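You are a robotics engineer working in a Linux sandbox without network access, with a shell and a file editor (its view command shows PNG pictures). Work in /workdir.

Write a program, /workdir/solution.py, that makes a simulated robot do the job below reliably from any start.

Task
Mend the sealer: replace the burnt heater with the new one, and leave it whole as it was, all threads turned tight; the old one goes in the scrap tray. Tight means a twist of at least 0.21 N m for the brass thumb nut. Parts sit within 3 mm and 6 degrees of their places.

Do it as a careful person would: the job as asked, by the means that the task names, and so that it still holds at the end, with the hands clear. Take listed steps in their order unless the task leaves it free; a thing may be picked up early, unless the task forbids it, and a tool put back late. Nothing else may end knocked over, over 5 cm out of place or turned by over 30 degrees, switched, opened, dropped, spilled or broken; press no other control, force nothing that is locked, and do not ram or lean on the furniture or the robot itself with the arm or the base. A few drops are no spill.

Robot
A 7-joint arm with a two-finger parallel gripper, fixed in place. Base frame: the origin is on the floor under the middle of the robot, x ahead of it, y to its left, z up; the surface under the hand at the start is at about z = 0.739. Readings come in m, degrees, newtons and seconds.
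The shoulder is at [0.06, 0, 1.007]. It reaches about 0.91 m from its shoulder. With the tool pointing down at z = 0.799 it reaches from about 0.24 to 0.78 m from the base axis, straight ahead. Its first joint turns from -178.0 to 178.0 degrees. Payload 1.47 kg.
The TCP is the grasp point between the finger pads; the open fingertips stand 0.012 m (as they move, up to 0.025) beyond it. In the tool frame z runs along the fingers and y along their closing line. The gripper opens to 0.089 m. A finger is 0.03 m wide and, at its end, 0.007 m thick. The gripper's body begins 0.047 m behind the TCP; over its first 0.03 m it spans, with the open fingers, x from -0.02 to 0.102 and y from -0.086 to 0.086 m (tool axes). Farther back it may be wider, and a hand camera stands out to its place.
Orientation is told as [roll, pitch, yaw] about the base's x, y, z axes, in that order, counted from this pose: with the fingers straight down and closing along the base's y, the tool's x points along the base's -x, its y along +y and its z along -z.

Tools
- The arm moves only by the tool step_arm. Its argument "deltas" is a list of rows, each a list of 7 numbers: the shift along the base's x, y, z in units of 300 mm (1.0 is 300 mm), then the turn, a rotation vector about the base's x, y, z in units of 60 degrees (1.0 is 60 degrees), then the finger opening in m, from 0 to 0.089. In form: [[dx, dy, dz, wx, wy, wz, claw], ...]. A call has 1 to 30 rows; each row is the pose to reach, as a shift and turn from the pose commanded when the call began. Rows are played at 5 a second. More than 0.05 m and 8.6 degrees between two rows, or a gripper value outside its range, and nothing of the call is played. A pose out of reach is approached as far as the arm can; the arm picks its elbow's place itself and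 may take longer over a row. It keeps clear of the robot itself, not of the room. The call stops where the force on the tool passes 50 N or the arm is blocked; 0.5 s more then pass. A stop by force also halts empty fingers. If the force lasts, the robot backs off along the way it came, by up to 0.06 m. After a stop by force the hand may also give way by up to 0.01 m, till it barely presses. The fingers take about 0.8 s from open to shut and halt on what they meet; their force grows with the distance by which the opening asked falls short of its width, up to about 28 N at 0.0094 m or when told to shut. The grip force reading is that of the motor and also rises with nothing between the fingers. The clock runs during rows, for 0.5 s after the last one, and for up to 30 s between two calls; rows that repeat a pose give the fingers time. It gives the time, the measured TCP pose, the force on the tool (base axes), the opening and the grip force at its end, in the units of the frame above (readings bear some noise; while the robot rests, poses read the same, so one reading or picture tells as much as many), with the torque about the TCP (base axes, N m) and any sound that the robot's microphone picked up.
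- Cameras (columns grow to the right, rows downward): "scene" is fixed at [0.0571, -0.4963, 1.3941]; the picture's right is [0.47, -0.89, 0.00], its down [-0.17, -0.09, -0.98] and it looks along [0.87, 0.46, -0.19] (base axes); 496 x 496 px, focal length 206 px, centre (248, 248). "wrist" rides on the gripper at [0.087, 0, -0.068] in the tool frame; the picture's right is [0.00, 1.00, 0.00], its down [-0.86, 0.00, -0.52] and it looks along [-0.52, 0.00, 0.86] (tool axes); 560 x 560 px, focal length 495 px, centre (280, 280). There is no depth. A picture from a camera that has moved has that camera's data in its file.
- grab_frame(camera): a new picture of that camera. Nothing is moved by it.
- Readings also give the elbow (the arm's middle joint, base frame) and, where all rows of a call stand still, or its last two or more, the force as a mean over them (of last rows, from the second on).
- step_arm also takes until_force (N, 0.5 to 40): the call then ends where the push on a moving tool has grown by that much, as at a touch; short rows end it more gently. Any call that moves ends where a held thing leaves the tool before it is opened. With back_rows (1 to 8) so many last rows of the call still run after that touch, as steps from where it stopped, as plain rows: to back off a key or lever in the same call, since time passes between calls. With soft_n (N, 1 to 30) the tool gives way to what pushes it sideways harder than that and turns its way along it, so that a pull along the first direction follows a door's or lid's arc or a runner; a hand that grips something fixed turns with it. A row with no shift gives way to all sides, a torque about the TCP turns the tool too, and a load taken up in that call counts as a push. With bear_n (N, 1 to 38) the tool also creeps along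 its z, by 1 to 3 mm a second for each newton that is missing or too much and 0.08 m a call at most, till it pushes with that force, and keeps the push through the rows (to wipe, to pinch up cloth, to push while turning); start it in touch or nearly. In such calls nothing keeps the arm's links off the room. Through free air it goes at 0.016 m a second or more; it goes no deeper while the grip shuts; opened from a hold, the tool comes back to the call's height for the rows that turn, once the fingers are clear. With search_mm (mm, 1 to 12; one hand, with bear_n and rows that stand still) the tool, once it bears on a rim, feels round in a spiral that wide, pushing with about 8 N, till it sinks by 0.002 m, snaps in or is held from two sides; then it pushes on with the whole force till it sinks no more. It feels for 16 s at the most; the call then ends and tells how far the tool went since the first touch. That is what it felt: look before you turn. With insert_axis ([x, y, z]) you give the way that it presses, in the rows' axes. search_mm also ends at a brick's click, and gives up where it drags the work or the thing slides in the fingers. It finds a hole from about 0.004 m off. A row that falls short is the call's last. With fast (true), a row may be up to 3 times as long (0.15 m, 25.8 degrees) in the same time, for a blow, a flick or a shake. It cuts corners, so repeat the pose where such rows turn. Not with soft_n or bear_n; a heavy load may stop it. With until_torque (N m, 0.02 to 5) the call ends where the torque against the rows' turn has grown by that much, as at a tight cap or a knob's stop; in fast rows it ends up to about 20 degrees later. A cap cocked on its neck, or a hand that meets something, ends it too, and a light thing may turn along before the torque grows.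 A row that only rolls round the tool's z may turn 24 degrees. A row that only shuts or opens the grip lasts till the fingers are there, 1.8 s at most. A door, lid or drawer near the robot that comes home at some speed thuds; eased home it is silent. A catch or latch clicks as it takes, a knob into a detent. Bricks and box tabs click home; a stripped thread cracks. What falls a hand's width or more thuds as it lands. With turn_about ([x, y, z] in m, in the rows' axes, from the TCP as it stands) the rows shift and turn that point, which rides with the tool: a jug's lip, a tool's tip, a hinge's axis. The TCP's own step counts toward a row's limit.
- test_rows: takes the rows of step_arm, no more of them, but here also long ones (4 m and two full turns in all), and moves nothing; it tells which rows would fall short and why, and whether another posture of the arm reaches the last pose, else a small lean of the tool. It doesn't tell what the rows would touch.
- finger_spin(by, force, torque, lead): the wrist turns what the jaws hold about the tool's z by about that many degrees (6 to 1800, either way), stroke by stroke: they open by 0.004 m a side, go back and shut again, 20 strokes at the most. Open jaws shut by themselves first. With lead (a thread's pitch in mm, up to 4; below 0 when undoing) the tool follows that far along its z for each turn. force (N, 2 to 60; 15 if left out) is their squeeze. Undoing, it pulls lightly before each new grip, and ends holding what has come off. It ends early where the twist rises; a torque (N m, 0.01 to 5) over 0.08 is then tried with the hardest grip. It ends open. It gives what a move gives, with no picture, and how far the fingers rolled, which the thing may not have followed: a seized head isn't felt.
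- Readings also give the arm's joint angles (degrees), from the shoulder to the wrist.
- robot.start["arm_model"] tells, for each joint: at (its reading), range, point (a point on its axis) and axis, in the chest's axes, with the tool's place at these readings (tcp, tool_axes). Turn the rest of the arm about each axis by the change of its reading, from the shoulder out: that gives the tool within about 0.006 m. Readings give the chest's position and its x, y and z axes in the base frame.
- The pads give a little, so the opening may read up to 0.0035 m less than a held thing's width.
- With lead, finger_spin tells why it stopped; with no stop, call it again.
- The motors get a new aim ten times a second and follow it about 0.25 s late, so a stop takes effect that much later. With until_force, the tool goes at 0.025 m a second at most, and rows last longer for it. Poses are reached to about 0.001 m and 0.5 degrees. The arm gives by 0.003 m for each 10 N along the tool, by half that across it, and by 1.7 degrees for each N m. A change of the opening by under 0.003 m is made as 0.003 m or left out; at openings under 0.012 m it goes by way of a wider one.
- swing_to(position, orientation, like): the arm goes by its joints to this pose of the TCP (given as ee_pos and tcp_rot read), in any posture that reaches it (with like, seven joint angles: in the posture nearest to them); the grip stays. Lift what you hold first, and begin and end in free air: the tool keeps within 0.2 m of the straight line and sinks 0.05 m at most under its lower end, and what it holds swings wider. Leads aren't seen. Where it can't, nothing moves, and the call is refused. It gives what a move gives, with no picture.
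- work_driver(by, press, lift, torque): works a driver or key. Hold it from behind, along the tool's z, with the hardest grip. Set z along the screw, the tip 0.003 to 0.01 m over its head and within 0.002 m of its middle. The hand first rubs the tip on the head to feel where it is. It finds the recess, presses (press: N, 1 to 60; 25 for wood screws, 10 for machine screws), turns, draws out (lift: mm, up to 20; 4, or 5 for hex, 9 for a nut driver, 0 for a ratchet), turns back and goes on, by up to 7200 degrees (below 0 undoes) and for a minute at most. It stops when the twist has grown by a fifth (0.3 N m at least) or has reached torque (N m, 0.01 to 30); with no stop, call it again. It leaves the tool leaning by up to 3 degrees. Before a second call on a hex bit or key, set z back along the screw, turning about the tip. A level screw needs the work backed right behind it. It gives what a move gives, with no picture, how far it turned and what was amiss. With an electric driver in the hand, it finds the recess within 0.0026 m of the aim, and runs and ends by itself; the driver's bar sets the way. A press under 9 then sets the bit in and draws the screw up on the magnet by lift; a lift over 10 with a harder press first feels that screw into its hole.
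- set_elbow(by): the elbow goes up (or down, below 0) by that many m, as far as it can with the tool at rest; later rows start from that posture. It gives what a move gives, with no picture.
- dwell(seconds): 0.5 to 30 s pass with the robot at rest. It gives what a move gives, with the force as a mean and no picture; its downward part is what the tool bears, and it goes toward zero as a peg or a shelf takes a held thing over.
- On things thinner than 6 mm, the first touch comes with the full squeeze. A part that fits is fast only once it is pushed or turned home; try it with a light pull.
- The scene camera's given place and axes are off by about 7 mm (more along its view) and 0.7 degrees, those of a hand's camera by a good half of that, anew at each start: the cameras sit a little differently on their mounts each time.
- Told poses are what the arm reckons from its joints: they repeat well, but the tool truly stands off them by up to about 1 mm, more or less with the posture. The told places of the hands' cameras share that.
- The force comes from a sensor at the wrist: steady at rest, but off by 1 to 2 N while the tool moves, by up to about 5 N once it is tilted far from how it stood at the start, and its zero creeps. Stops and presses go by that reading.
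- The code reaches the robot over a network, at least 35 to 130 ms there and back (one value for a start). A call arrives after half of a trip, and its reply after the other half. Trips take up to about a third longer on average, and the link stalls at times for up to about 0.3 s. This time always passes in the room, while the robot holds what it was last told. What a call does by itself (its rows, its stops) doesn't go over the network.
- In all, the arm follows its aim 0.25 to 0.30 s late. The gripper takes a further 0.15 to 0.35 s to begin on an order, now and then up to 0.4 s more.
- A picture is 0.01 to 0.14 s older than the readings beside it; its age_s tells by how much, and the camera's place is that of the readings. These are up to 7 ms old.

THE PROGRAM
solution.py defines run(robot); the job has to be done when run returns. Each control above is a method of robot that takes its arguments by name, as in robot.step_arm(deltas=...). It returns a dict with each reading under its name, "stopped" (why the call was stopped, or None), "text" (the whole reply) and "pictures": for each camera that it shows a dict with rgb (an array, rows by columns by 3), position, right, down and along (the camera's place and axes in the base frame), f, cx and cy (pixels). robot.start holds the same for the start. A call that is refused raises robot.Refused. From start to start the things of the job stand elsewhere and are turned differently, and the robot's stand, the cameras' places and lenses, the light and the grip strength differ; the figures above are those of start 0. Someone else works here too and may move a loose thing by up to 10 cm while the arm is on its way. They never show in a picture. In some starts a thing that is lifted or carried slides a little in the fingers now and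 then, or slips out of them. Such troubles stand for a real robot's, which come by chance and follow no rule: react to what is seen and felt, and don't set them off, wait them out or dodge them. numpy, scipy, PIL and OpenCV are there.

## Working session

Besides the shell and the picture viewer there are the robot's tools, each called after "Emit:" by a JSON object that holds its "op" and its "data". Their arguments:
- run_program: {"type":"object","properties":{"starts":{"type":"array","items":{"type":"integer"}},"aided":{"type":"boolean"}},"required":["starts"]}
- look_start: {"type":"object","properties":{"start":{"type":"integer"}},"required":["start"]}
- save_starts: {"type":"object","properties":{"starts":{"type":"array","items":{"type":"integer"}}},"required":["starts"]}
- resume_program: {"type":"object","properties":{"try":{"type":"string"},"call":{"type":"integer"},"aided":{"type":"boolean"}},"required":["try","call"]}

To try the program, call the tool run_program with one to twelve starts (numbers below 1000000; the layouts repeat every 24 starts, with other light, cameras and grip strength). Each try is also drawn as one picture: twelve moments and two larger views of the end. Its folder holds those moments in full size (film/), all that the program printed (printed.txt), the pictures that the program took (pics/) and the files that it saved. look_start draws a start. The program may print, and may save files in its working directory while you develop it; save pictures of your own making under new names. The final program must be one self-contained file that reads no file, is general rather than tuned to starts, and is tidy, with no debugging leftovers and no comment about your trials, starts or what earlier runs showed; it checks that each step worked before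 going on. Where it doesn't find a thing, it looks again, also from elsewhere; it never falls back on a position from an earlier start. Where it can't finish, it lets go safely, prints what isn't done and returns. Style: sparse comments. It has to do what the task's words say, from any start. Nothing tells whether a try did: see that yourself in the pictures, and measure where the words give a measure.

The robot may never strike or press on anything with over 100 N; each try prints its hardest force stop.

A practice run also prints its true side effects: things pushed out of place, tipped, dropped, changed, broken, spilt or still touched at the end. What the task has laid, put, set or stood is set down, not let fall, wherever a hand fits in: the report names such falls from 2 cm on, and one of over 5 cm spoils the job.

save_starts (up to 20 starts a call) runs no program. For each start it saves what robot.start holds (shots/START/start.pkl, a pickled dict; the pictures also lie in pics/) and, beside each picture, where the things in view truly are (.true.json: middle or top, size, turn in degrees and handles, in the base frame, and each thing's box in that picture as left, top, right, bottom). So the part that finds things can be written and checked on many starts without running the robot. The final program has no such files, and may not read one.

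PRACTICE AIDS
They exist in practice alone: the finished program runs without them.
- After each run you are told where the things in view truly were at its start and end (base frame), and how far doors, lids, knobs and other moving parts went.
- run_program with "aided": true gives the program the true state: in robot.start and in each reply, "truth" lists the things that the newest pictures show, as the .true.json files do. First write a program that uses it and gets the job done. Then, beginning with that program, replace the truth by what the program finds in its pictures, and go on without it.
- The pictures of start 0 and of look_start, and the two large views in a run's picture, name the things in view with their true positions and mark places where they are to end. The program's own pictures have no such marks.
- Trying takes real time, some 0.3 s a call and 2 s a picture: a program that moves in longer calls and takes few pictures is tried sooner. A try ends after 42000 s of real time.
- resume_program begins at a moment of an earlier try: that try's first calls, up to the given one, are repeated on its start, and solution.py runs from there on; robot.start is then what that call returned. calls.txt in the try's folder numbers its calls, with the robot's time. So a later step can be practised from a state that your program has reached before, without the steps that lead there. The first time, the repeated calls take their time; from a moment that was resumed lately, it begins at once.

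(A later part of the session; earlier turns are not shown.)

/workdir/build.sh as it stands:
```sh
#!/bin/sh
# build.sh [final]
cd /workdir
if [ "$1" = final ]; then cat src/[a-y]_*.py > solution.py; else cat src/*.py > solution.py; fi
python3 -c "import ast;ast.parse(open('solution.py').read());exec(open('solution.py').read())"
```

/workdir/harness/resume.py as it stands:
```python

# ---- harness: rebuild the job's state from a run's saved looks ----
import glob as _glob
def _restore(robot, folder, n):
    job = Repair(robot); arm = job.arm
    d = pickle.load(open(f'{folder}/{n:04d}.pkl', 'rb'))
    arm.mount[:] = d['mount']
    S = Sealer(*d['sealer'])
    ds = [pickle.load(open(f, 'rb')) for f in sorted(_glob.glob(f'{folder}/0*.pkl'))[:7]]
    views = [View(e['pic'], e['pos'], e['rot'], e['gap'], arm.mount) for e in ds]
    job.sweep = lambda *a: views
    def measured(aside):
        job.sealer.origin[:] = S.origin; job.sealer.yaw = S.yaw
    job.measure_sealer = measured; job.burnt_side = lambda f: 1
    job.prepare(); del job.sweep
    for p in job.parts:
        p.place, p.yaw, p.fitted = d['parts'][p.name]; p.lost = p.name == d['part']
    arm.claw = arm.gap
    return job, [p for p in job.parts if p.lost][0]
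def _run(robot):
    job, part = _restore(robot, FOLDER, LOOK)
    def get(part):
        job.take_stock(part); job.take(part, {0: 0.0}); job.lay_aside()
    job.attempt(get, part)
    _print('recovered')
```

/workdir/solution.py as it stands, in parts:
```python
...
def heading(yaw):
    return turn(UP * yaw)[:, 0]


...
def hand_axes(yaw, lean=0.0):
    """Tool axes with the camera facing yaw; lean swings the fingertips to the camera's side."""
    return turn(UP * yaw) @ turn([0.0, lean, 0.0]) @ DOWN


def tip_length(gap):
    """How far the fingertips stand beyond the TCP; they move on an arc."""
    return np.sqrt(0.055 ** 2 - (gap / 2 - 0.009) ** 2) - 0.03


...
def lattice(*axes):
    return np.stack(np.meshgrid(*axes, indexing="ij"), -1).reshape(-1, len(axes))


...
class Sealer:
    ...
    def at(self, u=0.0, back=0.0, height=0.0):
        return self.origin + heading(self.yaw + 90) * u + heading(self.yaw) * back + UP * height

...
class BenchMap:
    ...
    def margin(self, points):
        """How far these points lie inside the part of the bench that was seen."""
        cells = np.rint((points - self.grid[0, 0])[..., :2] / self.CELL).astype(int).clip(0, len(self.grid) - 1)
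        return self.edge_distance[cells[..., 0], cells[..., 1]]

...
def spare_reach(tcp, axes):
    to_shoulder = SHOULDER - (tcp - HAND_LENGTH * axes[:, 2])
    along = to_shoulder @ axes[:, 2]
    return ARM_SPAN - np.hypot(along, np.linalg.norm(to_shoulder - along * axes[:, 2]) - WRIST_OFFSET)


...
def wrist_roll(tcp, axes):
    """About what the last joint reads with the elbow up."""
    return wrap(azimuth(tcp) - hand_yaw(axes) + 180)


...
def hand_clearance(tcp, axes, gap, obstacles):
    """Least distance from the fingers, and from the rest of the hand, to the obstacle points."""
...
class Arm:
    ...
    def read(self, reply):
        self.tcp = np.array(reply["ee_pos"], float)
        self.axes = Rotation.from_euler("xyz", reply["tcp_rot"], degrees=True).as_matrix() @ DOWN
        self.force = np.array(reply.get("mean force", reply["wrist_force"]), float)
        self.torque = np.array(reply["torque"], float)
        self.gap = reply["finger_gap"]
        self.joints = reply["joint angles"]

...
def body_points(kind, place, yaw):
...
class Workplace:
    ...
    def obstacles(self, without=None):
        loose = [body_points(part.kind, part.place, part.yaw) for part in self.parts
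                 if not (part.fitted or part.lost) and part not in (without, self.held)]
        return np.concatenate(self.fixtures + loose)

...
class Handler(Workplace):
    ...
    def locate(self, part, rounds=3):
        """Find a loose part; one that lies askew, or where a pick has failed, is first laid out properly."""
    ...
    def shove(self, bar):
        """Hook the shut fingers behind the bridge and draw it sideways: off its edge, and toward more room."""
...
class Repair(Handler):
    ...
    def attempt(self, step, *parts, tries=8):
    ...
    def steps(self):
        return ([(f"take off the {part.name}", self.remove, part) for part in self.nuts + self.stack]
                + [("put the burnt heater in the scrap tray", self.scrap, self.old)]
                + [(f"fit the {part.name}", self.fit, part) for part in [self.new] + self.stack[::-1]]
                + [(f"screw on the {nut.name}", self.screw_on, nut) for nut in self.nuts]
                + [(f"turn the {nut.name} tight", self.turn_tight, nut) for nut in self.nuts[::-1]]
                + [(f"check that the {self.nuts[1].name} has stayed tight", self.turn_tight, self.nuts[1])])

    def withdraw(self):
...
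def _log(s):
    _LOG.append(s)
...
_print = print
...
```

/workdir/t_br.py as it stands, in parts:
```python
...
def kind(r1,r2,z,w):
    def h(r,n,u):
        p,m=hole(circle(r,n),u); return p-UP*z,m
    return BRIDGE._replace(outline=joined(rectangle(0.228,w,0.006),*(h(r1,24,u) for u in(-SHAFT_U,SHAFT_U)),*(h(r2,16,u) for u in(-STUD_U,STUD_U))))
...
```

Emit:
{"op": "resume_program", "data": {"try": "031_start144", "call": 354, "aided": true}}

```text
start 144: the program ran to its end; ended at 968 s after 133 calls; force stops 0; side effects: fin bridge is still touched; picture: runs/038_start144/film.png
truly, at the start (base frame, m): insulating washer middle [0.682, -0.062, 0.778], turned -77.0 degrees; insulating washer middle [0.698, -0.13, 0.778], turned -77.0 degrees; heater middle [0.714, 0.131, 0.744], turned -47.0 degrees; heater middle [0.698, -0.13, 0.794], turned -77.0 degrees; knurled fin wheel middle [0.682, -0.062, 0.819], turned -77.0 degrees; knurled fin wheel middle [0.698, -0.13, 0.819], turned -77.0 degrees; bronze wheel collar middle [0.682, -0.062, 0.838], turned -77.0 degrees; bronze wheel collar middle [0.698, -0.13, 0.838], turned -77.0 degrees; bearing bridge middle [0.69, -0.096, 0.85], turned -77.0 degrees; brass thumb nut middle [0.667, 0.001, 0.863], turned -77.0 degrees; brass thumb nut middle [0.713, -0.193, 0.863], turned -77.0 degrees; burnt heater middle [0.682, -0.062, 0.794], turned -77.0 degrees; scrap tray top [0.793, 0.298, 0.737], turned -77.0 degrees
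truly, at the end (base frame, m): knurled fin wheel middle [0.682, -0.063, 0.819], turned -77.0 degrees; knurled fin wheel middle [0.698, -0.13, 0.819], turned -77.0 degrees; bearing bridge middle [0.53, -0.113, 0.79], turned -75.0 degrees; brass thumb nut middle [0.601, 0.109, 0.741], turned -43.0 degrees; burnt heater middle [0.793, 0.298, 0.748], turned 3.0 degrees; scrap tray top [0.793, 0.298, 0.737], turned -77.0 degrees; leaflet middle [0.973, -0.121, 0.866], turned -92.0 degrees
Trying again: the bridge is out of the hand's reach
Trying again: the bridge was not seen on its seat
Trying again: the bridge slid in the fingers
Trying again: the bridge was not seen on its seat
Trying again: the bridge slid in the fingers
Trying again: the bridge was not seen on its seat
Trying again: the bridge did not go on
t); _log('DONE ' + name)
    ~~~~~~~~~~~^^^^^^^^^^^^
  File "solution.py", line 1542, in attempt
    raise Fai
```

```bash
cd /workdir && cut -c1-150 runs/038*/log.txt | grep -v FIND | head -16; grep "turn_tight.*stroke\|DONE" runs/038*/log.txt | grep -v regrip | awk '{print $1,substr($3,12),$4,$5,$6,$7,$8}' | cut -c1-120
```

```text
1 t687 fit.take_stock.find_again.locate.search.look_at.go_over p1.4,-121.7,217.8 r0.1,9.9,166.7 F-0.1,0.2,0.1 T0.01,0.04,0.00 g88.8 q-4,5,-10,117,1,48
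2 LOOK fit.take_stock.find_again.locate.search.look_at bridge
3 t693 fit.take.pick_up.go_over p8.9,-109.7,86.0 r0.1,-0.2,100.0 F-0.0,0.2,0.0 T0.02,0.02,-0.01 g88.8 q-1,23,-12,112,7,45,63  
4 LOOK fit.take.pick_up.sight bridge
5 t695 back_off p9.2,-109.3,86.5 r0.1,-0.1,100.0 F-0.0,0.2,0.1 T0.00,0.04,0.00 g88.8 q-1,23,-12,112,7,45,63  
6 t697 back_off p8.7,-109.1,178.1 r0.1,-0.1,100.0 F-0.2,0.1,0.0 T0.03,0.02,-0.01 g88.8 q-0,16,-13,107,4,58,65  
PRINT Trying again: the bridge is out of the hand's reach
7 t700 fit.take_stock.find_again.locate.search.look_at.go_over p0.9,-83.9,221.0 r0.1,15.1,168.5 F0.0,0.0,0.1 T0.00,0.01,-0.01 g88.8 q-5,8,-7,114,1,43,
8 LOOK fit.take_stock.find_again.locate.search.look_at bridge
9 t709 fit.take_stock.find_again.locate.lay_out.feel_down.go_over p7.9,-107.8,78.6 r-0.1,11.9,-80.1 F-0.1,-0.0,0.1 T0.02,-0.01,0.00 g48.4 q-18,27,3,10
10 t713 fit.take_stock.find_again.locate.lay_out.feel_down p7.6,-107.9,28.7 r-0.1,11.9,-80.1 F0.0,-0.1,0.1 T-0.01,-0.02,-0.01 g48.4 q-19,33,3,107,12,4
11 t715 fit.take_stock.find_again.locate.lay_out.close_on.jaws p7.6,-107.8,29.0 r-0.1,11.9,-80.1 F0.0,-0.1,0.4 T0.02,-0.01,0.01 g28.0 q-19,33,3,107,12
12 t716 fit.take_stock.find_again.locate.lay_out.travel p7.5,-107.7,58.7 r-0.1,11.9,-80.1 F0.1,0.2,-2.0 T0.00,0.02,0.00 g28.0 q-19,29,3,107,12,50,-124
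13 t718 fit.take_stock.find_again.locate.lay_out.lay_aside.set_down.go_over p19.2,-160.0,68.2 r-0.1,11.7,-76.4 F0.1,-0.1,-1.9 T0.01,-0.01,0.00 g28.0 q
14 LOOK fit.take_stock.find_again.locate.lay_out.lay_aside.set_down.has_slid bridge true-held bridge [-3.2  0.6 -0.8] yaw -76.0 tilt 0
15 t720 fit.take_stock.find_again.locate.lay_out.lay_aside.set_down p18.8,-159.1,43.7 r-0.1,11.7,-76.4 F-0.1,0.2,-1.4 T0.01,0.03,0.01 g28.0 q-21,24,4,
job.attempt(step,  ' + name)  
PRINT  ' + name)  
```

```bash
cd /workdir && sed -n '/^16 /,/^66 /p' runs/038*/log.txt | sed 's/take_stock.find_again.//; s/ T[-0-9.,]* / /; s/ q[-0-9,]*//' | cut -c1-150
```

```text
16 t725 fit.locate.lay_out.lay_aside.set_down p18.4,-159.1,29.0 r-0.1,11.8,-76.4 F-0.1,0.2,-0.1 g28.0  stopped in row 19: the force on the tool change
17 t726 fit.locate.lay_out.lay_aside.set_down.let_go.jaws p18.4,-159.1,29.0 r-0.1,11.8,-76.4 F-0.0,0.2,0.0 g43.6  
18 t728 fit.locate.lay_out.lay_aside.set_down.travel p18.7,-160.4,78.6 r-0.1,11.8,-76.4 F0.0,0.0,0.0 g43.6  
19 t733 fit.locate.locate.search.look_at.go_over p1.4,-122.2,218.1 r-0.1,10.1,166.5 F-0.0,0.2,-0.1 g88.8  
20 LOOK fit.locate.locate.search.look_at bridge
   FIND 0.93 [-4.4  1.9 -0.8] y103.2 | 0.66 [-34.7 -59.1  -6.1] y103.2
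21 t739 fit.take.pick_up.go_over p19.9,-161.7,86.6 r0.2,0.0,103.1 F-0.1,0.2,0.2 g88.8  
22 LOOK fit.take.pick_up.sight bridge
   FIND 0.78 [-1.3 -3.5 -0. ] y103.1 | 0.21 [ 42.3 -30.6  -0.1] y103.2
23 t741 fit.take.pick_up.reach_down.travel p22.1,-158.4,51.4 r0.3,-0.1,103.1 F-0.0,0.2,0.0 g44.0  
24 t743 fit.take.pick_up.reach_down p21.9,-158.1,25.6 r0.3,-0.1,103.1 F-0.0,0.1,0.1 g44.0  
25 t744 fit.take.pick_up.close_on.jaws p21.9,-158.2,26.1 r0.2,-0.1,103.1 F0.2,-0.4,0.3 g28.0  
26 LOOK fit.take.pick_up.sight bridge
   FIND 0.50 [ 0.1 -0.2 -0. ] y102.7
27 t746 fit.take.pick_up.travel p21.1,-158.8,56.4 r0.1,-0.1,103.1 F0.1,0.2,-1.5 g28.0  
28 t749 fit.slide_on.go_over p1.2,-0.4,179.0 r0.1,-0.1,103.1 F0.0,0.0,-1.5 g28.0  
29 LOOK fit.slide_on.check_hold.has_slid bridge true-held bridge [ 4.4  0.7 -0.5] yaw -77.0 tilt 0
   FIND 0.43 [-0.4 -0.6 -0. ] y102.8
30 t751 fit.slide_on.travel p1.2,-0.5,168.8 r0.1,-0.1,103.1 F-0.3,0.2,-1.6 g28.0  
31 t754 fit.slide_on p0.9,0.7,165.1 r0.1,-0.1,103.1 F-0.0,0.1,0.2 g28.0  stopped in row 9: the force on the tool changed by as much as 
32 t761 fit.slide_on p5.5,-0.4,137.5 r-0.4,2.4,102.9 F1.2,0.7,0.6 g28.0  stopped in row 3: it sank and bears again, or is held from two
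33 t762 fit.slide_on p5.5,-0.3,137.5 r-0.4,2.4,102.8 F1.7,-2.2,6.1 g28.0  
34 t765 fit.let_go.jaws p5.4,-0.4,137.4 r-0.4,2.4,102.8 F0.1,0.0,0.1 g41.6  
35 t766 fit.check_seated.rise.travel p5.3,-0.3,178.3 r-0.4,2.4,102.8 F-0.1,0.2,-0.1 g41.6  
36 t768 fit.check_seated.jaws p5.3,0.2,178.2 r-0.4,2.4,102.8 F-0.1,0.1,0.0 g88.4  
37 LOOK fit.check_seated bridge
   FIND 0.51 [-3.6 -0.4 -0.1] y102.4
38 t769 back_off p5.3,0.2,178.2 r-0.4,2.4,102.8 F-0.0,0.2,-0.1 g88.4  
39 t770 back_off p5.3,0.2,178.2 r-0.4,2.4,102.8 F-0.0,0.1,0.0 g88.4  
PRINT Trying again: the bridge was not seen on its seat
40 t772 fit.take.lift_off.hover_over_seat.go_over p-0.5,0.6,185.1 r-0.1,-0.3,103.0 F0.1,0.1,0.0 g88.4  
41 t773 fit.take.lift_off.reach_down.travel p-0.1,0.1,180.1 r-0.1,-0.3,103.0 F0.1,0.2,0.0 g44.0  
42 t776 fit.take.lift_off.reach_down p-0.1,0.3,143.2 r0.0,-0.3,103.1 F-0.1,0.1,-0.1 g44.0  
43 t777 fit.take.lift_off.close_on.jaws p-0.1,0.4,143.9 r0.0,-0.3,103.0 F-0.2,0.6,0.1 g28.0  
44 t780 fit.take.lift_off.draw_off.pull p0.1,0.5,171.6 r0.0,-0.3,103.0 F-0.1,0.1,-1.6 g28.0  
45 t782 fit.slide_on.go_over p-0.1,0.1,179.6 r0.0,-0.3,103.0 F-0.1,0.1,-1.5 g28.0  
46 LOOK fit.slide_on.check_hold.has_slid bridge true-held bridge [1.3 0.6 5.9] yaw -77.0 tilt 0
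   FIND 0.35 [ 4.1 -0.8 -0. ] y103.7
47 t783 back_off p-0.1,0.2,179.5 r0.0,-0.3,103.0 F-0.0,0.1,-1.5 g28.0  
48 t784 back_off p-0.1,0.2,179.5 r0.0,-0.3,103.0 F-0.0,0.2,-1.6 g28.0  
PRINT Trying again: the bridge slid in the fingers
49 t787 fit.take_stock.lay_aside.set_down.go_over p19.9,-160.0,66.3 r0.0,-0.3,103.0 F-0.1,0.3,-1.7 g28.0  
50 LOOK fit.take_stock.lay_aside.set_down.has_slid bridge true-held bridge [ 0.3 -0.1  5.6] yaw -77.0 tilt 0
   FIND 0.39 [ 2.  -0.8 -0. ] y102.5
51 t790 fit.take_stock.lay_aside.set_down p20.1,-159.6,32.0 r0.0,-0.3,103.0 F0.1,-0.4,0.3 g28.0  
52 t791 fit.take_stock.lay_aside.set_down p20.0,-159.6,32.0 r0.0,-0.3,103.0 F-0.1,-0.2,-0.1 g28.0  stopped in row 3: the force on the tool changed by 
53 t792 fit.take_stock.lay_aside.set_down.let_go.jaws p20.0,-159.6,32.0 r0.0,-0.3,103.0 F-0.1,-0.0,0.1 g43.6  
54 t794 fit.take_stock.lay_aside.set_down.travel p20.1,-160.3,75.8 r0.0,-0.3,103.1 F0.0,0.0,0.0 g43.6  
55 t795 fit.take.pick_up.go_over p19.6,-159.5,86.3 r-0.1,-0.3,103.0 F-0.1,0.2,0.0 g88.8  
56 LOOK fit.take.pick_up.sight bridge
   FIND 0.79 [-3.9 -1.5  0. ] y102.5 | 0.25 [ 14.1 -28.1  -0. ] y102.5
57 t798 fit.take.pick_up.go_over p24.2,-158.3,86.2 r-0.1,-0.3,102.5 F-0.1,-0.0,0.0 g88.8  
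58 LOOK fit.take.pick_up.sight bridge
   FIND 0.76 [ 0.2  0.3 -0. ] y102.5 | 0.26 [-16.1 -27.2   0.1] y102.5
59 t800 fit.take.pick_up.reach_down.travel p23.6,-159.0,50.8 r0.2,-0.4,102.5 F-0.1,-0.0,0.0 g44.0  
60 t802 fit.take.pick_up.reach_down p23.8,-158.7,26.2 r0.2,-0.4,102.5 F-0.0,0.1,0.0 g44.0  
61 t803 fit.take.pick_up.close_on.jaws p23.8,-158.8,26.1 r0.2,-0.4,102.5 F-0.1,-0.3,0.1 g28.0  
62 LOOK fit.take.pick_up.sight bridge
   FIND 0.49 [-0.2 -0.5 -0. ] y102.2
63 t804 fit.take.pick_up.travel p24.0,-159.2,55.8 r0.2,-0.4,102.5 F-0.1,-0.1,-1.9 g28.0  
64 t808 fit.slide_on.go_over p0.4,0.4,179.3 r0.3,-0.5,103.4 F-0.2,0.1,-1.6 g28.0  
65 LOOK fit.slide_on.check_hold.has_slid bridge true-held bridge [ 4.9  0.5 -0.2] yaw -77.0 tilt 0
   FIND 0.44 [ 0.3 -0.5 -0. ] y103.1
66 t809 fit.slide_on.travel p0.2,0.3,169.1 r0.3,-0.5,103.4 F-0.2,0.1,-1.6 g28.0  
```

```bash
cd /workdir && sed -i "s/job.sealer.yaw = S.yaw$/job.sealer.yaw = S.yaw; arm.mount[:] = d['mount']/" harness/resume.py && ./build.sh; cat harness/resume.py >> solution.py; cat >> solution.py <<'E'
FOLDER='/workdir/runs/032_start144'; LOOK=303
def _run(robot):
    job, part = _restore(robot, FOLDER, LOOK)
    for nut in job.nuts: nut.yaw = nut.seat_yaw + 40
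    job.locate(part); job.shove(part); part.lost = True
    for name, step, part in job.steps()[9:]:
        job.attempt(step, part); _log('DONE ' + name)
    job.withdraw()
E
```

```text
(no output)
```

Emit:
{"op": "resume_program", "data": {"try": "031_start144", "call": 354, "aided": true}}

```text
start 144: the program ran to its end; ended at 938 s after 110 calls; force stops 0; side effects: none; picture: runs/039_start144/film.png
truly, at the start (base frame, m): insulating washer middle [0.682, -0.062, 0.778], turned -77.0 degrees; insulating washer middle [0.698, -0.13, 0.778], turned -77.0 degrees; heater middle [0.714, 0.131, 0.744], turned -47.0 degrees; heater middle [0.698, -0.13, 0.794], turned -77.0 degrees; knurled fin wheel middle [0.682, -0.062, 0.819], turned -77.0 degrees; knurled fin wheel middle [0.698, -0.13, 0.819], turned -77.0 degrees; bronze wheel collar middle [0.682, -0.062, 0.838], turned -77.0 degrees; bronze wheel collar middle [0.698, -0.13, 0.838], turned -77.0 degrees; bearing bridge middle [0.69, -0.096, 0.85], turned -77.0 degrees; brass thumb nut middle [0.667, 0.001, 0.863], turned -77.0 degrees; brass thumb nut middle [0.713, -0.193, 0.863], turned -77.0 degrees; burnt heater middle [0.682, -0.062, 0.794], turned -77.0 degrees; scrap tray top [0.793, 0.298, 0.737], turned -77.0 degrees
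truly, at the end (base frame, m): knurled fin wheel middle [0.682, -0.063, 0.819], turned -77.0 degrees; knurled fin wheel middle [0.698, -0.13, 0.819], turned -77.0 degrees; bronze wheel collar middle [0.683, -0.062, 0.838], turned -77.0 degrees; bronze wheel collar middle [0.698, -0.13, 0.838], turned -77.0 degrees; bearing bridge middle [0.626, -0.109, 0.738], turned -77.0 degrees; brass thumb nut middle [0.601, 0.109, 0.741], turned -43.0 degrees; brass thumb nut middle [0.61, -0.279, 0.741], turned -33.0 degrees; burnt heater middle [0.793, 0.298, 0.748], turned 3.0 degrees; scrap tray top [0.793, 0.298, 0.737], turned -77.0 degrees; leaflet middle [0.973, -0.121, 0.866], turned -92.0 degrees
Trying again: the bridge is out of the hand's reach
Trying again: the bridge is out of the hand's reach
Trying again: the bridge is out of the hand's reach
Trying again: the bridge is out of the hand's reach
Trying again: the bridge is out of the hand's reach
Trying again: the bridge is out of the hand's reach
Trying again: the bridge is out of the hand's reach
t); _log('DONE ' + name)
    ~~~~~~~~~~~^^^^^^^^^^^^
  File "solution.py", line 1542, in attempt
    raise Fai
```

```bash
cd /workdir && grep -v FIND runs/039*/log.txt | sed 's/take_stock.find_again.//; s/ T[-0-9.,]* / /; s/ q[-0-9,]*//' | cut -c1-130 | head -12; grep "turn_tight.*stroke\|DONE\|screw_on.screw_down.stroke.*stopped" runs/039*/log.txt | grep -v regrip | awk '{print $1,substr($3,12),$4,$5,$7,$8,$9}' | cut -c1-120
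```

```text
1 t688 _run.locate.search.look_at.go_over p1.8,-121.6,217.6 r0.0,9.7,166.9 F-0.2,0.1,0.0 g88.8  
2 LOOK _run.locate.search.look_at bridge
3 t694 _run.shove.feel_down.go_over p6.9,-124.5,80.0 r0.0,24.9,-169.8 F-0.0,0.2,0.1 g0.0  
4 t698 _run.shove.feel_down p6.6,-123.5,34.9 r0.0,24.8,-169.8 F-0.1,-0.2,0.5 g0.0  stopped in row 17: the force on the tool change
5 t699 _run.shove.feel_down.travel p7.9,-124.5,37.1 r0.0,24.9,-169.8 F0.1,0.2,0.1 g0.0  
6 t702 _run.shove p5.1,-79.8,37.5 r0.0,24.8,-169.7 F0.1,-0.9,3.2 g0.0  
7 t703 _run.shove.travel p5.2,-84.7,36.3 r0.0,24.8,-169.8 F0.1,0.2,0.3 g0.0  
8 t704 _run.shove.travel p4.9,-84.8,86.9 r0.0,24.8,-169.8 F-0.1,0.5,0.2 g0.0  
9 t707 fit.locate.search.look_at.go_over p-4.1,-86.2,220.9 r0.1,15.2,167.7 F-0.0,0.1,0.0 g88.8  
10 LOOK fit.locate.search.look_at bridge
11 t710 back_off p-4.1,-86.3,221.0 r0.1,15.2,167.7 F-0.0,0.1,0.0 g88.8  
12 t711 back_off p-4.1,-86.3,221.0 r0.1,15.2,167.7 F-0.1,0.1,0.0 g88.8  
job.attempt(step,  ' +   
PRINT  ' +   
```

```bash
cd /workdir && sed -n '/^13 /,/^40 /p' runs/039*/log.txt | sed 's/take_stock.find_again.//; s/ T[-0-9.,]* / /; s/ q[-0-9,]*//' | cut -c1-140; cat > t14.py <<'E'
src=open('solution.py').read(); exec(src)
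class R:
    Refused=ValueError
    start=dict(ee_pos=[.5,0,1.1],tcp_rot=[0,0,0],wrist_force=[0,0,0],torque=[0,0,0],finger_gap=.088,**{'joint angles':[0]*7})
job,part=_restore(R(),FOLDER,LOOK); S=job.sealer
for back in (-0.107,-0.09,-0.08,-0.065):
    bar=part; bar.place=S.at(0.005,back,0.01); bar.yaw=S.yaw+87; obstacles=job.obstacles(bar)
    for yaw, lean in lattice([bar.yaw - 90, bar.yaw + 90], [-25, 25]):
        axes, way = hand_axes(yaw, lean), heading(yaw) * -np.sign(lean)
        corner = bar.place - way * (bar.kind.size[1] / 2 + 0.008)
        after = body_points(bar.kind, bar.place + way * 0.04, bar.yaw)
        tcp = corner - axes @ [-0.015 * np.sign(lean), 0.0, tip_length(0)]
        _print(back,round(yaw-S.yaw),lean,np.round([way@heading(S.yaw),cKDTree(obstacles).query(after)[0].min(), job.bench.margin(after).min(),*hand_clearance(tcp,axes,0,obstacles),spare_reach(tcp,axes),wrist_roll(tcp,axes)/1000],3))
E
python3 t14.py
```

```text
13 t713 fit.locate.search.look_at.go_over p3.1,-63.5,222.2 r-0.1,20.1,169.1 F-0.1,0.3,0.1 g88.8  
14 LOOK fit.locate.search.look_at bridge
   FIND 0.95 [-4.3 -0.2 -1.6] y101.9 | 0.65 [-29.1 -63.5 -10.6] y101.8
   FIND 0.87 [  8.5 -16.2   3.2] y102.0 | 0.82 [18.3  7.6  6.7] y102.9
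15 t722 fit.locate.lay_out.shove.feel_down.go_over p4.4,-84.2,221.5 r0.0,-20.7,26.8 F-0.1,-0.2,0.0 g0.0  
16 t724 fit.locate.lay_out.shove.feel_down.go_over p4.6,-86.2,80.2 r0.2,-25.0,11.9 F0.2,0.0,0.2 g0.0  
17 t729 fit.locate.lay_out.shove.feel_down p4.4,-85.6,34.2 r0.1,-25.0,11.9 F0.1,-0.4,0.7 g0.0  stopped in row 17: the force on the tool chan
18 t730 fit.locate.lay_out.shove.feel_down.travel p4.4,-85.3,36.6 r0.1,-25.1,11.9 F-0.1,0.1,0.2 g0.0  
19 t731 fit.locate.lay_out.shove p4.4,-78.1,37.3 r0.2,-25.0,11.9 F-0.0,0.2,0.1 g0.0  stopped in row 5: the force on the tool changed by as m
20 t732 fit.locate.lay_out.shove.travel p5.1,-83.2,36.4 r0.2,-25.0,11.9 F-0.0,0.1,0.3 g0.0  
21 t733 fit.locate.lay_out.shove.travel p4.5,-83.5,86.1 r0.2,-25.0,11.8 F0.1,0.2,0.1 g0.0  
22 t739 fit.locate.locate.search.look_at.go_over p2.9,-65.4,221.2 r0.1,15.8,154.6 F-0.1,0.2,0.3 g88.8  
23 t740 fit.locate.locate.search.look_at.go_over p2.3,-63.1,221.5 r-0.1,20.1,169.1 F0.1,0.2,0.1 g88.8  
24 LOOK fit.locate.locate.search.look_at bridge
   FIND 0.94 [-2.  -0.8 -0.7] y103.1 | 0.65 [24.2 61.4  8.7] y103.2
25 t743 back_off p2.2,-63.2,221.5 r-0.1,20.1,169.1 F-0.0,0.2,0.2 g88.8  
26 t744 back_off p2.2,-63.2,221.5 r-0.1,20.1,169.1 F-0.0,0.2,0.1 g88.8  
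PRINT Trying again: the bridge is out of the hand's reach
27 t746 fit.locate.search.look_at.go_over p2.0,-59.9,221.1 r-0.1,20.1,169.6 F0.0,0.3,0.2 g88.8  
28 LOOK fit.locate.search.look_at bridge
   FIND 0.95 [-5.2  0.3 -1.9] y103.2 | 0.64 [20.5 62.8  7.4] y103.2
   FIND 0.81 [16.2  8.7  5.9] y103.2 | 0.81 [  8.3 -10.5   3.1] y103.2
29 t755 fit.locate.lay_out.shove.feel_down.go_over p3.1,-80.4,221.6 r-0.4,-20.6,28.2 F0.3,0.2,0.4 g0.0  
30 t757 fit.locate.lay_out.shove.feel_down.go_over p3.2,-82.5,78.7 r-0.2,-25.1,13.3 F-0.0,0.1,0.1 g0.0  
31 t761 fit.locate.lay_out.shove.feel_down p2.9,-82.5,35.1 r-0.2,-25.0,13.3 F0.3,-0.5,1.0 g0.0  stopped in row 17: the force on the tool cha
32 t762 fit.locate.lay_out.shove.feel_down.travel p3.0,-82.7,37.0 r-0.2,-25.1,13.4 F0.0,0.3,0.0 g0.0  
33 t764 fit.locate.lay_out.shove p2.6,-76.6,37.7 r-0.2,-25.0,13.3 F0.5,-1.1,2.0 g0.0  stopped in row 5: the force on the tool changed by as 
34 t764 fit.locate.lay_out.shove.travel p3.3,-80.7,36.8 r-0.2,-25.1,13.3 F0.1,0.1,0.0 g0.0  
35 t766 fit.locate.lay_out.shove.travel p3.8,-81.4,86.1 r-0.2,-25.0,13.3 F0.2,0.5,0.2 g0.0  
36 t771 fit.locate.locate.search.look_at.go_over p2.3,-61.0,221.3 r0.1,16.0,154.5 F-0.1,0.3,0.1 g88.8  
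37 t773 fit.locate.locate.search.look_at.go_over p1.5,-59.8,221.0 r0.0,20.2,169.3 F-0.1,0.3,0.1 g88.8  
38 LOOK fit.locate.locate.search.look_at bridge
   FIND 0.95 [-5.8 -0.2 -2.1] y103.1 | 0.65 [-31.7 -63.  -11.7] y103.1
39 t776 back_off p1.5,-59.8,221.0 r0.0,20.2,169.3 F-0.1,0.3,0.0 g88.8  
40 t776 back_off p1.5,-59.8,221.0 r0.0,20.2,169.3 F-0.0,0.1,0.0 g88.8  
-0.107 -3 -25.0 [0.999 0.002 0.294 0.05  0.071 0.291 0.157]
-0.107 -3 25.0 [-0.999  0.043  0.214  0.029 -0.01   0.066  0.158]
-0.107 177 -25.0 [-0.999  0.043  0.214  0.029 -0.022  0.066 -0.022]
-0.107 177 25.0 [ 0.999  0.002  0.294  0.05   0.03   0.291 -0.023]
-0.09 -3 -25.0 [0.999 0.001 0.312 0.035 0.055 0.276 0.157]
-0.09 -3 25.0 [-0.999  0.038  0.232  0.013 -0.022  0.05   0.159]
-0.09 177 -25.0 [-0.999  0.038  0.232  0.013 -0.022  0.05  -0.021]
-0.09 177 25.0 [ 0.999  0.001  0.312  0.035  0.014  0.276 -0.023]
-0.08 -3 -25.0 [0.999 0.001 0.321 0.026 0.045 0.268 0.158]
-0.08 -3 25.0 [-0.999  0.038  0.242  0.003 -0.02   0.04   0.159]
-0.08 177 -25.0 [-0.999  0.038  0.242  0.003 -0.022  0.04  -0.021]
-0.08 177 25.0 [ 0.999  0.001  0.321  0.026  0.006  0.268 -0.022]
-0.065 -3 -25.0 [0.999 0.01  0.337 0.017 0.032 0.255 0.159]
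-0.065 -3 25.0 [-0.999  0.031  0.256 -0.004 -0.022  0.026  0.16 ]
-0.065 177 -25.0 [-0.999  0.031  0.256 -0.004 -0.022  0.026 -0.02 ]
-0.065 177 25.0 [ 0.999  0.01   0.337  0.017 -0.     0.255 -0.021]
```

```bash
cd /workdir && ls && cat build.sh && wc -l src/*.py && cat src/a_head.py src/b_view.py
```

```text
base.py
build.sh
cy.py
cy2.py
drops.py
e1.py
e2.py
e3.py
e4.py
e5.py
e6.py
e7.py
ed.py
harness
lay.py
lib.py
mk.sh
mont.py
ov.py
pics
pm.py
runs
shots
slips.py
solution.py
src
src_draft1
src_draft2
src_draft3
src_draft4
src_draft5
st.py
start0
survey_aided.py
t1.py
t10.py
t11.py
t12.py
t13.py
t14.py
t2.py
t3.py
t4.py
t5.py
t6.py
t7.py
t8.py
t9.py
t_br.py
t_br2.py
t_burnt.py
t_cal1.py
t_cal2.py
t_cal3.py
t_cal4.py
t_cal5.py
t_map.py
tab.py
tq.py
v0.py
why.py
#!/bin/sh
# build.sh [final]
cd /workdir
if [ "$1" = final ]; then cat src/[a-y]_*.py > solution.py; else cat src/*.py > solution.py; fi
python3 -c "import ast;ast.parse(open('solution.py').read());exec(open('solution.py').read())"
   88 src/a_head.py
  267 src/b_view.py
  135 src/c_arm.py
  213 src/d_parts.py
  245 src/e_place.py
  428 src/f_hand.py
  210 src/g_job.py
   78 src/z_dev.py
 1664 total
"""Replace the burnt heater of the fin wheel sealer."""
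from collections import namedtuple
from itertools import combinations, cycle

import cv2
import numpy as np
from scipy import ndimage
from scipy.optimize import least_squares
from scipy.spatial import cKDTree
from scipy.spatial.transform import Rotation

UP = np.array([0.0, 0.0, 1.0])
DOWN = np.diag([-1.0, 1.0, -1.0])
OPEN = 0.089
BENCH_GUESS = 0.74

# The sealer, in metres from its middle and above the bench.
STUD_U, SHAFT_U = 0.1, 0.0345
BASE_TOP, BRIDGE_TOP, NUT_TOP, STUD_TOP = 0.04, 0.122, 0.137, 0.139
NUT_RIM, BEARING_RIM = 0.0137, 0.007


class Failure(Exception):
    """A step that could not be done."""


def turn(vector):
    return Rotation.from_rotvec(vector, degrees=True).as_matrix()


def turn_between(start, end):
    return Rotation.from_matrix(end @ start.T).as_rotvec(degrees=True)


def heading(yaw):
    return turn(UP * yaw)[:, 0]


def yaw_of(vector):
    return float(np.degrees(np.arctan2(vector[1], vector[0])))


def wrap(angle, period=360.0):
    return (angle + period / 2) % period - period / 2


def at_height(point, height):
    return np.array([point[0], point[1], height])


def is_near(point, others, distance=0.015):
    return any(np.linalg.norm((point - other)[:2]) < distance for other in others)


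def hand_axes(yaw, lean=0.0):
    """Tool axes with the camera facing yaw; lean swings the fingertips to the camera's side."""
    return turn(UP * yaw) @ turn([0.0, lean, 0.0]) @ DOWN


def tip_length(gap):
    """How far the fingertips stand beyond the TCP; they move on an arc."""
    return np.sqrt(0.055 ** 2 - (gap / 2 - 0.009) ** 2) - 0.03


def circle(radius, count=72):
    """Points and outward normals of a circle in the x-y plane."""
    angles = np.linspace(0, 2 * np.pi, count, endpoint=False)
    normals = np.stack([np.cos(angles), np.sin(angles), 0 * angles], -1)
    return radius * normals, normals


def polygon(corners, spacing):
    """Points and outward normals along a counter-clockwise polygon in the x-y plane."""
    points, normals = [], []
    for a, b in zip(corners, np.roll(corners, -1, 0)):
        length = np.linalg.norm(b - a)
        for t in np.linspace(0, 1, int(length / spacing) + 3)[1:-1]:
            points.append([*(a + t * (b - a)), 0.0])
            normals.append([(b - a)[1] / length, (a - b)[0] / length, 0.0])
    return np.array(points), np.array(normals)


def rectangle(length, width, spacing):
    return polygon(np.array([[1, 1], [-1, 1], [-1, -1], [1, -1]]) * [length / 2, width / 2], spacing)


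def lattice(*axes):
    return np.stack(np.meshgrid(*axes, indexing="ij"), -1).reshape(-1, len(axes))


def white_balanced(rgb):
    """Take out the colour cast, judged by the nearly grey mid tones."""
    small = cv2.resize(rgb, (70, 70), interpolation=cv2.INTER_AREA).reshape(-1, 3)
    greys = small[(small.min(1) > 0.7 * small.max(1)) & (small.min(1) > 35) & (small.max(1) < 160)]
    if len(greys) < 100:
        return rgb
    return rgb / np.median(greys / greys.mean(1, keepdims=True), axis=0)


class View:
    """A wrist picture with the hand's pose; `mount` is the shared correction of the camera's seat."""

    HIDDEN, CLEAR, FINGER = 0, 1, 2

    def __init__(self, picture, tcp, axes, gap, mount):
        self.rgb = white_balanced(cv2.GaussianBlur(np.asarray(picture["rgb"], np.float32), (0, 0), 0.6))
        self.focal = picture["f"]
        self.middle = np.array([picture["cx"], picture["cy"]]) - 0.5
        self.told_eye = np.array(picture["position"], float)
        self.told_axes = np.array([picture["right"], picture["down"], picture["along"]], float).T
        self.tcp, self.tool, self.gap, self.mount = tcp, axes, gap, mount
        self.cover = np.full(self.rgb.shape[:2], self.CLEAR, np.uint8)
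        tip = tip_length(gap)
        for side in (-1, 1):
            inner = gap / 2 - 0.001
            pad = lattice([-0.017, 0.017], [inner, inner + 0.013], [tip - 0.04, tip + 0.002])
            link = lattice([-0.019, 0.019], [inner, inner + 0.04], [-0.04, tip - 0.035])
            for box in (pad, link):
                pixels = self.project(tcp + box * [1, side, 1] @ axes.T)
                cv2.fillConvexPoly(self.cover, cv2.convexHull(pixels.astype(np.int32)), self.FINGER)

    @property
    def eye(self):
        return self.told_eye + self.told_axes @ self.mount[:3]

    @property
    def axes(self):
        return self.told_axes @ turn(self.mount[3:])

    def project(self, points):
        local = (points - self.eye) @ self.axes
        return self.middle + self.focal * local[..., :2] / np.maximum(local[..., 2:], 0.005)

    def ground(self, pixels, height):
        """Where the rays through these pixels meet a level plane."""
        flat = (pixels - self.middle) / self.focal
        rays = np.concatenate([flat, np.ones_like(flat[..., :1])], -1) @ self.axes.T
        return self.eye + rays * (height - self.eye[2]) / rays[..., 2:]

    def shade(self, bodies):
        """The pixels that these bodies, each given as points, cover."""
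        mask = np.zeros(self.cover.shape, np.uint8)
        for points in bodies:
            if len(points):
                cv2.fillConvexPoly(mask, cv2.convexHull(self.project(points).round().astype(np.int32)), 1)
        return mask > 0

    def sample(self, points):
        """Colours at these points, and which of them are in sight."""
        pixels = self.project(points).astype(np.float32)
        grid = pixels if pixels.ndim == 3 else pixels[None]
        colours = cv2.remap(self.rgb, grid, None, cv2.INTER_CUBIC, borderMode=cv2.BORDER_REPLICATE)
        cover = cv2.remap(self.cover, grid, None, cv2.INTER_NEAREST).reshape(points.shape[:-1])
        between = np.abs((points - self.tcp) @ self.tool[:, 1]) < self.gap / 2 + 0.002
        return colours.reshape(points.shape), (cover == self.CLEAR) | (cover == self.FINGER) & between


def level_grid(centre, half, cell):
    steps = np.arange(-half, half + cell / 2, cell)
    return centre + lattice(steps, steps, [0.0]).reshape(len(steps), len(steps), 3)


def is_yellow(rgb):
    r, g, b = np.moveaxis(rgb, -1, 0)
    return (r > 30) & (g > 0.42 * r) & (g < 1.05 * r) & (b < 0.62 * g) & (b < 0.5 * r)


def is_brass(rgb):
    r, g, b = np.moveaxis(rgb, -1, 0)
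    return is_yellow(rgb) | (np.minimum(r, g) > 200) & (b < 0.88 * g)


def is_red(rgb):
    r, g, b = np.moveaxis(rgb, -1, 0)
    return (r > 60) & (g < 0.42 * r) & (b < 0.45 * r) & (g - b < 0.17 * r)


def is_blue(rgb):
    r, g, b = np.moveaxis(rgb, -1, 0)
    return (b > 35) & (b > 1.25 * r) & (g > 1.1 * r)


def is_dark(rgb):
    return rgb.max(-1) < 75


def is_grey(rgb):
    return rgb.min(-1) > 0.6 * rgb.max(-1)


def shifted_sum(maps, layers, offsets):
    """Sum of maps[layer], each read at its offset."""
    pad = int(np.abs(offsets).max()) + 1
    padded = np.pad(maps, ((0, 0), (pad, pad), (pad, pad)))
    rows, cols = maps.shape[1:]
    total = np.zeros((rows, cols), np.float32)
    for layer, (i, j) in zip(layers, np.rint(offsets).astype(int) + pad):
        total += padded[layer, i:i + rows, j:j + cols]
    return total


def match_outline(view, outline, face, colour, centre, half, cell, yaws=(0.0,), count=3):
    """Best (score, place, yaw) of a level outline near centre whose face points have that colour."""
    points, normals = outline
    grid = level_grid(centre, half + np.linalg.norm(points, axis=1).max(), cell)
    rgb, seen = view.sample(grid)
    tone = np.log(cv2.GaussianBlur(rgb, (0, 0), 0.7).clip(0) + 25)
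    down, across = np.gradient(tone, axis=(0, 1))
    inside = ndimage.binary_erosion(seen, iterations=2)
    edges = []
    for angle in np.arange(16) * np.pi / 16:
        along = np.linalg.norm(down * np.cos(angle) + across * np.sin(angle), axis=-1)
        aside = np.linalg.norm(across * np.cos(angle) - down * np.sin(angle), axis=-1)
        strength = (along - 2 * aside).clip(0)
        edges.append(np.where(inside, strength / (strength + 0.04), 0.25))
    edges = np.array(edges, np.float32)
    tinted = np.where(seen, colour(rgb), 0.5).astype(np.float32)[None]
    best, best_yaw = np.zeros(seen.shape), np.zeros(seen.shape)
    for yaw in yaws:
        spin = turn(UP * yaw).T
        facing = normals @ spin
        layers = np.rint(np.arctan2(facing[:, 1], facing[:, 0]) * 16 / np.pi).astype(int) % 16
        score = shifted_sum(edges, layers, (points @ spin)[:, :2] / cell) / len(points)
        score *= shifted_sum(tinted, [0] * len(face), (face @ spin)[:, :2] / cell) / len(face)
        best_yaw[score > best] = yaw
        best = np.maximum(best, score)
    best[np.abs(grid - centre).max(-1) > half] = 0.0
    peaks = np.argwhere((best == ndimage.maximum_filter(best, int(0.02 / cell))) & (best > 0.15))
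    peaks = sorted(map(tuple, peaks), key=lambda at: -best[at])[:count]
    return [(best[at], grid[at], best_yaw[at]) for at in peaks]


def trace_edges(view, points, normals, span):
    """For each point the offset along its normal to the clearest edge, and that edge's strength."""
    steps = np.linspace(-span, span, 41)
    rgb, seen = view.sample(points[:, None] + normals[:, None] * steps[:, None])
    slope = ndimage.gaussian_filter1d(np.sqrt(rgb.clip(0) + 10), 1.5, axis=1, order=1, mode="nearest")
    pixel = np.linalg.norm(points - view.eye, axis=1) / view.focal
    slope = np.linalg.norm(slope, axis=-1) * pixel[:, None] / (steps[1] - steps[0])
    best = np.argmax(slope * (1 - 0.5 * (steps / span) ** 2), axis=1)
    rows = np.arange(len(points))
    for _ in range(4):
        best = best.clip(1, len(steps) - 2)
        best += np.argmax(slope[rows[:, None], best[:, None] + [-1, 0, 1]], axis=1) - 1
    peaked = (best > 0) & (best < len(steps) - 1)
    return steps[best], slope[rows, best] * peaked, seen.all(axis=1)


def fit_outline(view, outline, place, yaw=0.0, turns=False, span=0.002):
    """Settle a level outline on the picture's edges: place, yaw and the share of it that fits."""
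    pixel = np.linalg.norm(place - view.eye) / view.focal
    growth, share = 0.0, 0.0
    for reach in (max(span, 3 * pixel), max(span / 2, 2.5 * pixel), 2.5 * pixel):
        points, normals = (part @ turn(UP * yaw).T for part in outline)
        offsets, strength, seen = trace_edges(view, place + points + growth * normals, normals, reach)
        used = seen & (strength > 0.12)
        if used.sum() < 0.25 * len(points):
            return place, yaw, 0.0
        terms = np.column_stack([normals[:, :2], np.ones(len(points)), np.cross(points, normals)[:, 2] * turns])
        weights = used.astype(float)
        for _ in range(8):
            step = np.linalg.lstsq(terms * weights[:, None], offsets * weights, rcond=None)[0]
            errors = (offsets - terms @ step) / pixel
            weights = used / np.sqrt(1 + (errors / 0.5) ** 2)
        place = place + [step[0], step[1], 0.0]
        growth += step[2]
        yaw += np.degrees(step[3])
        share = (used & (np.abs(errors) < 1.2)).sum() / max(seen.sum(), 0.6 * len(points))
    return place, yaw, share


class Sealer:
    """The sealer's frame: origin on the bench, yaw facing away from the robot, u to the left."""

    def __init__(self, origin, yaw):
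        self.origin, self.yaw = np.array(origin, float), yaw

    def at(self, u=0.0, back=0.0, height=0.0):
        return self.origin + heading(self.yaw + 90) * u + heading(self.yaw) * back + UP * height

    def points(self, local):
        return self.origin + local @ np.array([heading(self.yaw + 90), heading(self.yaw), UP])


def spot_sealer(views, bench):
    """Two brass nuts the right way apart over a blue base, or None."""
    nuts = []
    for view in views:
        centre = view.ground(view.middle, bench + NUT_TOP)
        nuts += match_outline(view, circle(NUT_RIM, 32), circle(0.009, 12)[0], is_brass, centre, 0.33, 0.0015)
    base = lattice([-0.1, -0.09, -0.08, 0.08, 0.09, 0.1], [-0.028, -0.02, 0.02, 0.028], [BASE_TOP])
    best, best_score = None, 0.0
    for (first, a, _), (second, b, _) in combinations(nuts, 2):
        misfit = abs(np.linalg.norm(a - b) - 2 * STUD_U)
        if misfit > 0.016 or min(first, second) < 0.5:
            continue
        origin = (a + b) / 2 - UP * NUT_TOP
        sealer = Sealer(origin, yaw_of(origin) + wrap(yaw_of(a - b) + 90 - yaw_of(origin), 180))
        samples = [view.sample(sealer.points(base)) for view in views]
        blue = np.any([is_blue(rgb) & seen for rgb, seen in samples], axis=0).mean()
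        if blue > 0.3 and first + second + blue - 10 * misfit > best_score:
            best, best_score = sealer, first + second + blue - 10 * misfit
    return best


class BenchMap:
    """Which cells of the bench around the sealer look bare, and where the leaflet stands."""

    CELL, HALF = 0.004, 0.6

    def __init__(self, views, sealer):
        self.grid = level_grid(sealer.origin, self.HALF, self.CELL)
        self.bare = np.zeros(self.grid.shape[:2], bool)
        self.white = self.bare.copy()
        near = np.linalg.norm(self.grid - sealer.origin, axis=-1) < 0.25
        samples = [view.sample(self.grid) for view in views]
        level = np.median(np.concatenate([rgb[seen & near].mean(-1) for rgb, seen in samples]))
        for rgb, seen in samples:
            tone = cv2.blur(rgb, (3, 3))
            light = tone.mean(-1)
            even = ndimage.morphological_gradient(light, 3) < 0.25 * level
            neutral = tone.min(-1) > 0.8 * tone.max(-1)
            self.bare |= ndimage.binary_opening(seen & even & neutral & (light > 0.45 * level) & (light < 1.6 * level),
                                                iterations=4)
            self.white |= seen & is_grey(rgb) & (rgb.mean(-1) > 1.6 * level)
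        labels = ndimage.label(self.bare)[0]
        self.bare = labels == np.bincount(labels[near & self.bare], minlength=2).argmax()
        hull = cv2.convexHull(np.argwhere(self.bare)[:, ::-1].astype(np.int32))
        top = cv2.fillConvexPoly(np.zeros(self.bare.shape, np.uint8), hull, 1)
        self.edge_distance = ndimage.distance_transform_edt(np.pad(top, 1))[1:-1, 1:-1] * self.CELL

    def margin(self, points):
        """How far these points lie inside the part of the bench that was seen."""
        cells = np.rint((points - self.grid[0, 0])[..., :2] / self.CELL).astype(int).clip(0, len(self.grid) - 1)
        return self.edge_distance[cells[..., 0], cells[..., 1]]

    def leaflet(self, facing):
        """Points on the leaflet's two sheets, found by its white front edge with bare bench around."""
        sheet = lattice([0.006, 0.012], np.linspace(-0.2, 0.2, 21), [0.0])
        front = lattice([-0.02], np.linspace(-0.2, 0.2, 21), [0.0])
        ends = lattice([0.0, 0.01], [-0.26, -0.24, 0.24, 0.26], [0.0])
        maps = np.array([self.white, self.bare], np.float32)
        best = (0.0, None, None)
        for yaw in facing + np.arange(-40, 41, 2.0):
            to_cells = turn(UP * yaw).T[:, :2] / self.CELL
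            white, before, beside = (shifted_sum(maps, [layer] * len(points), points @ to_cells) / len(points)
                                     for layer, points in ((0, sheet), (1, front), (1, ends)))
            score = white * (0.3 + before) * (0.3 + beside) * (self.edge_distance > 0.0)
            if score.max() > best[0]:
                best = (score.max(), self.grid[np.unravel_index(score.argmax(), score.shape)], yaw)
        score, foot, yaw = best
        if score < 0.3:
            return np.zeros((0, 3))
        slope, along = lattice(np.linspace(-1, 1, 29), np.linspace(-0.22, 0.22, 23)).T
        return foot + np.column_stack([0.096 * (1 + slope), along, 0.265 * (1 - np.abs(slope))]) @ turn(UP * yaw).T
```

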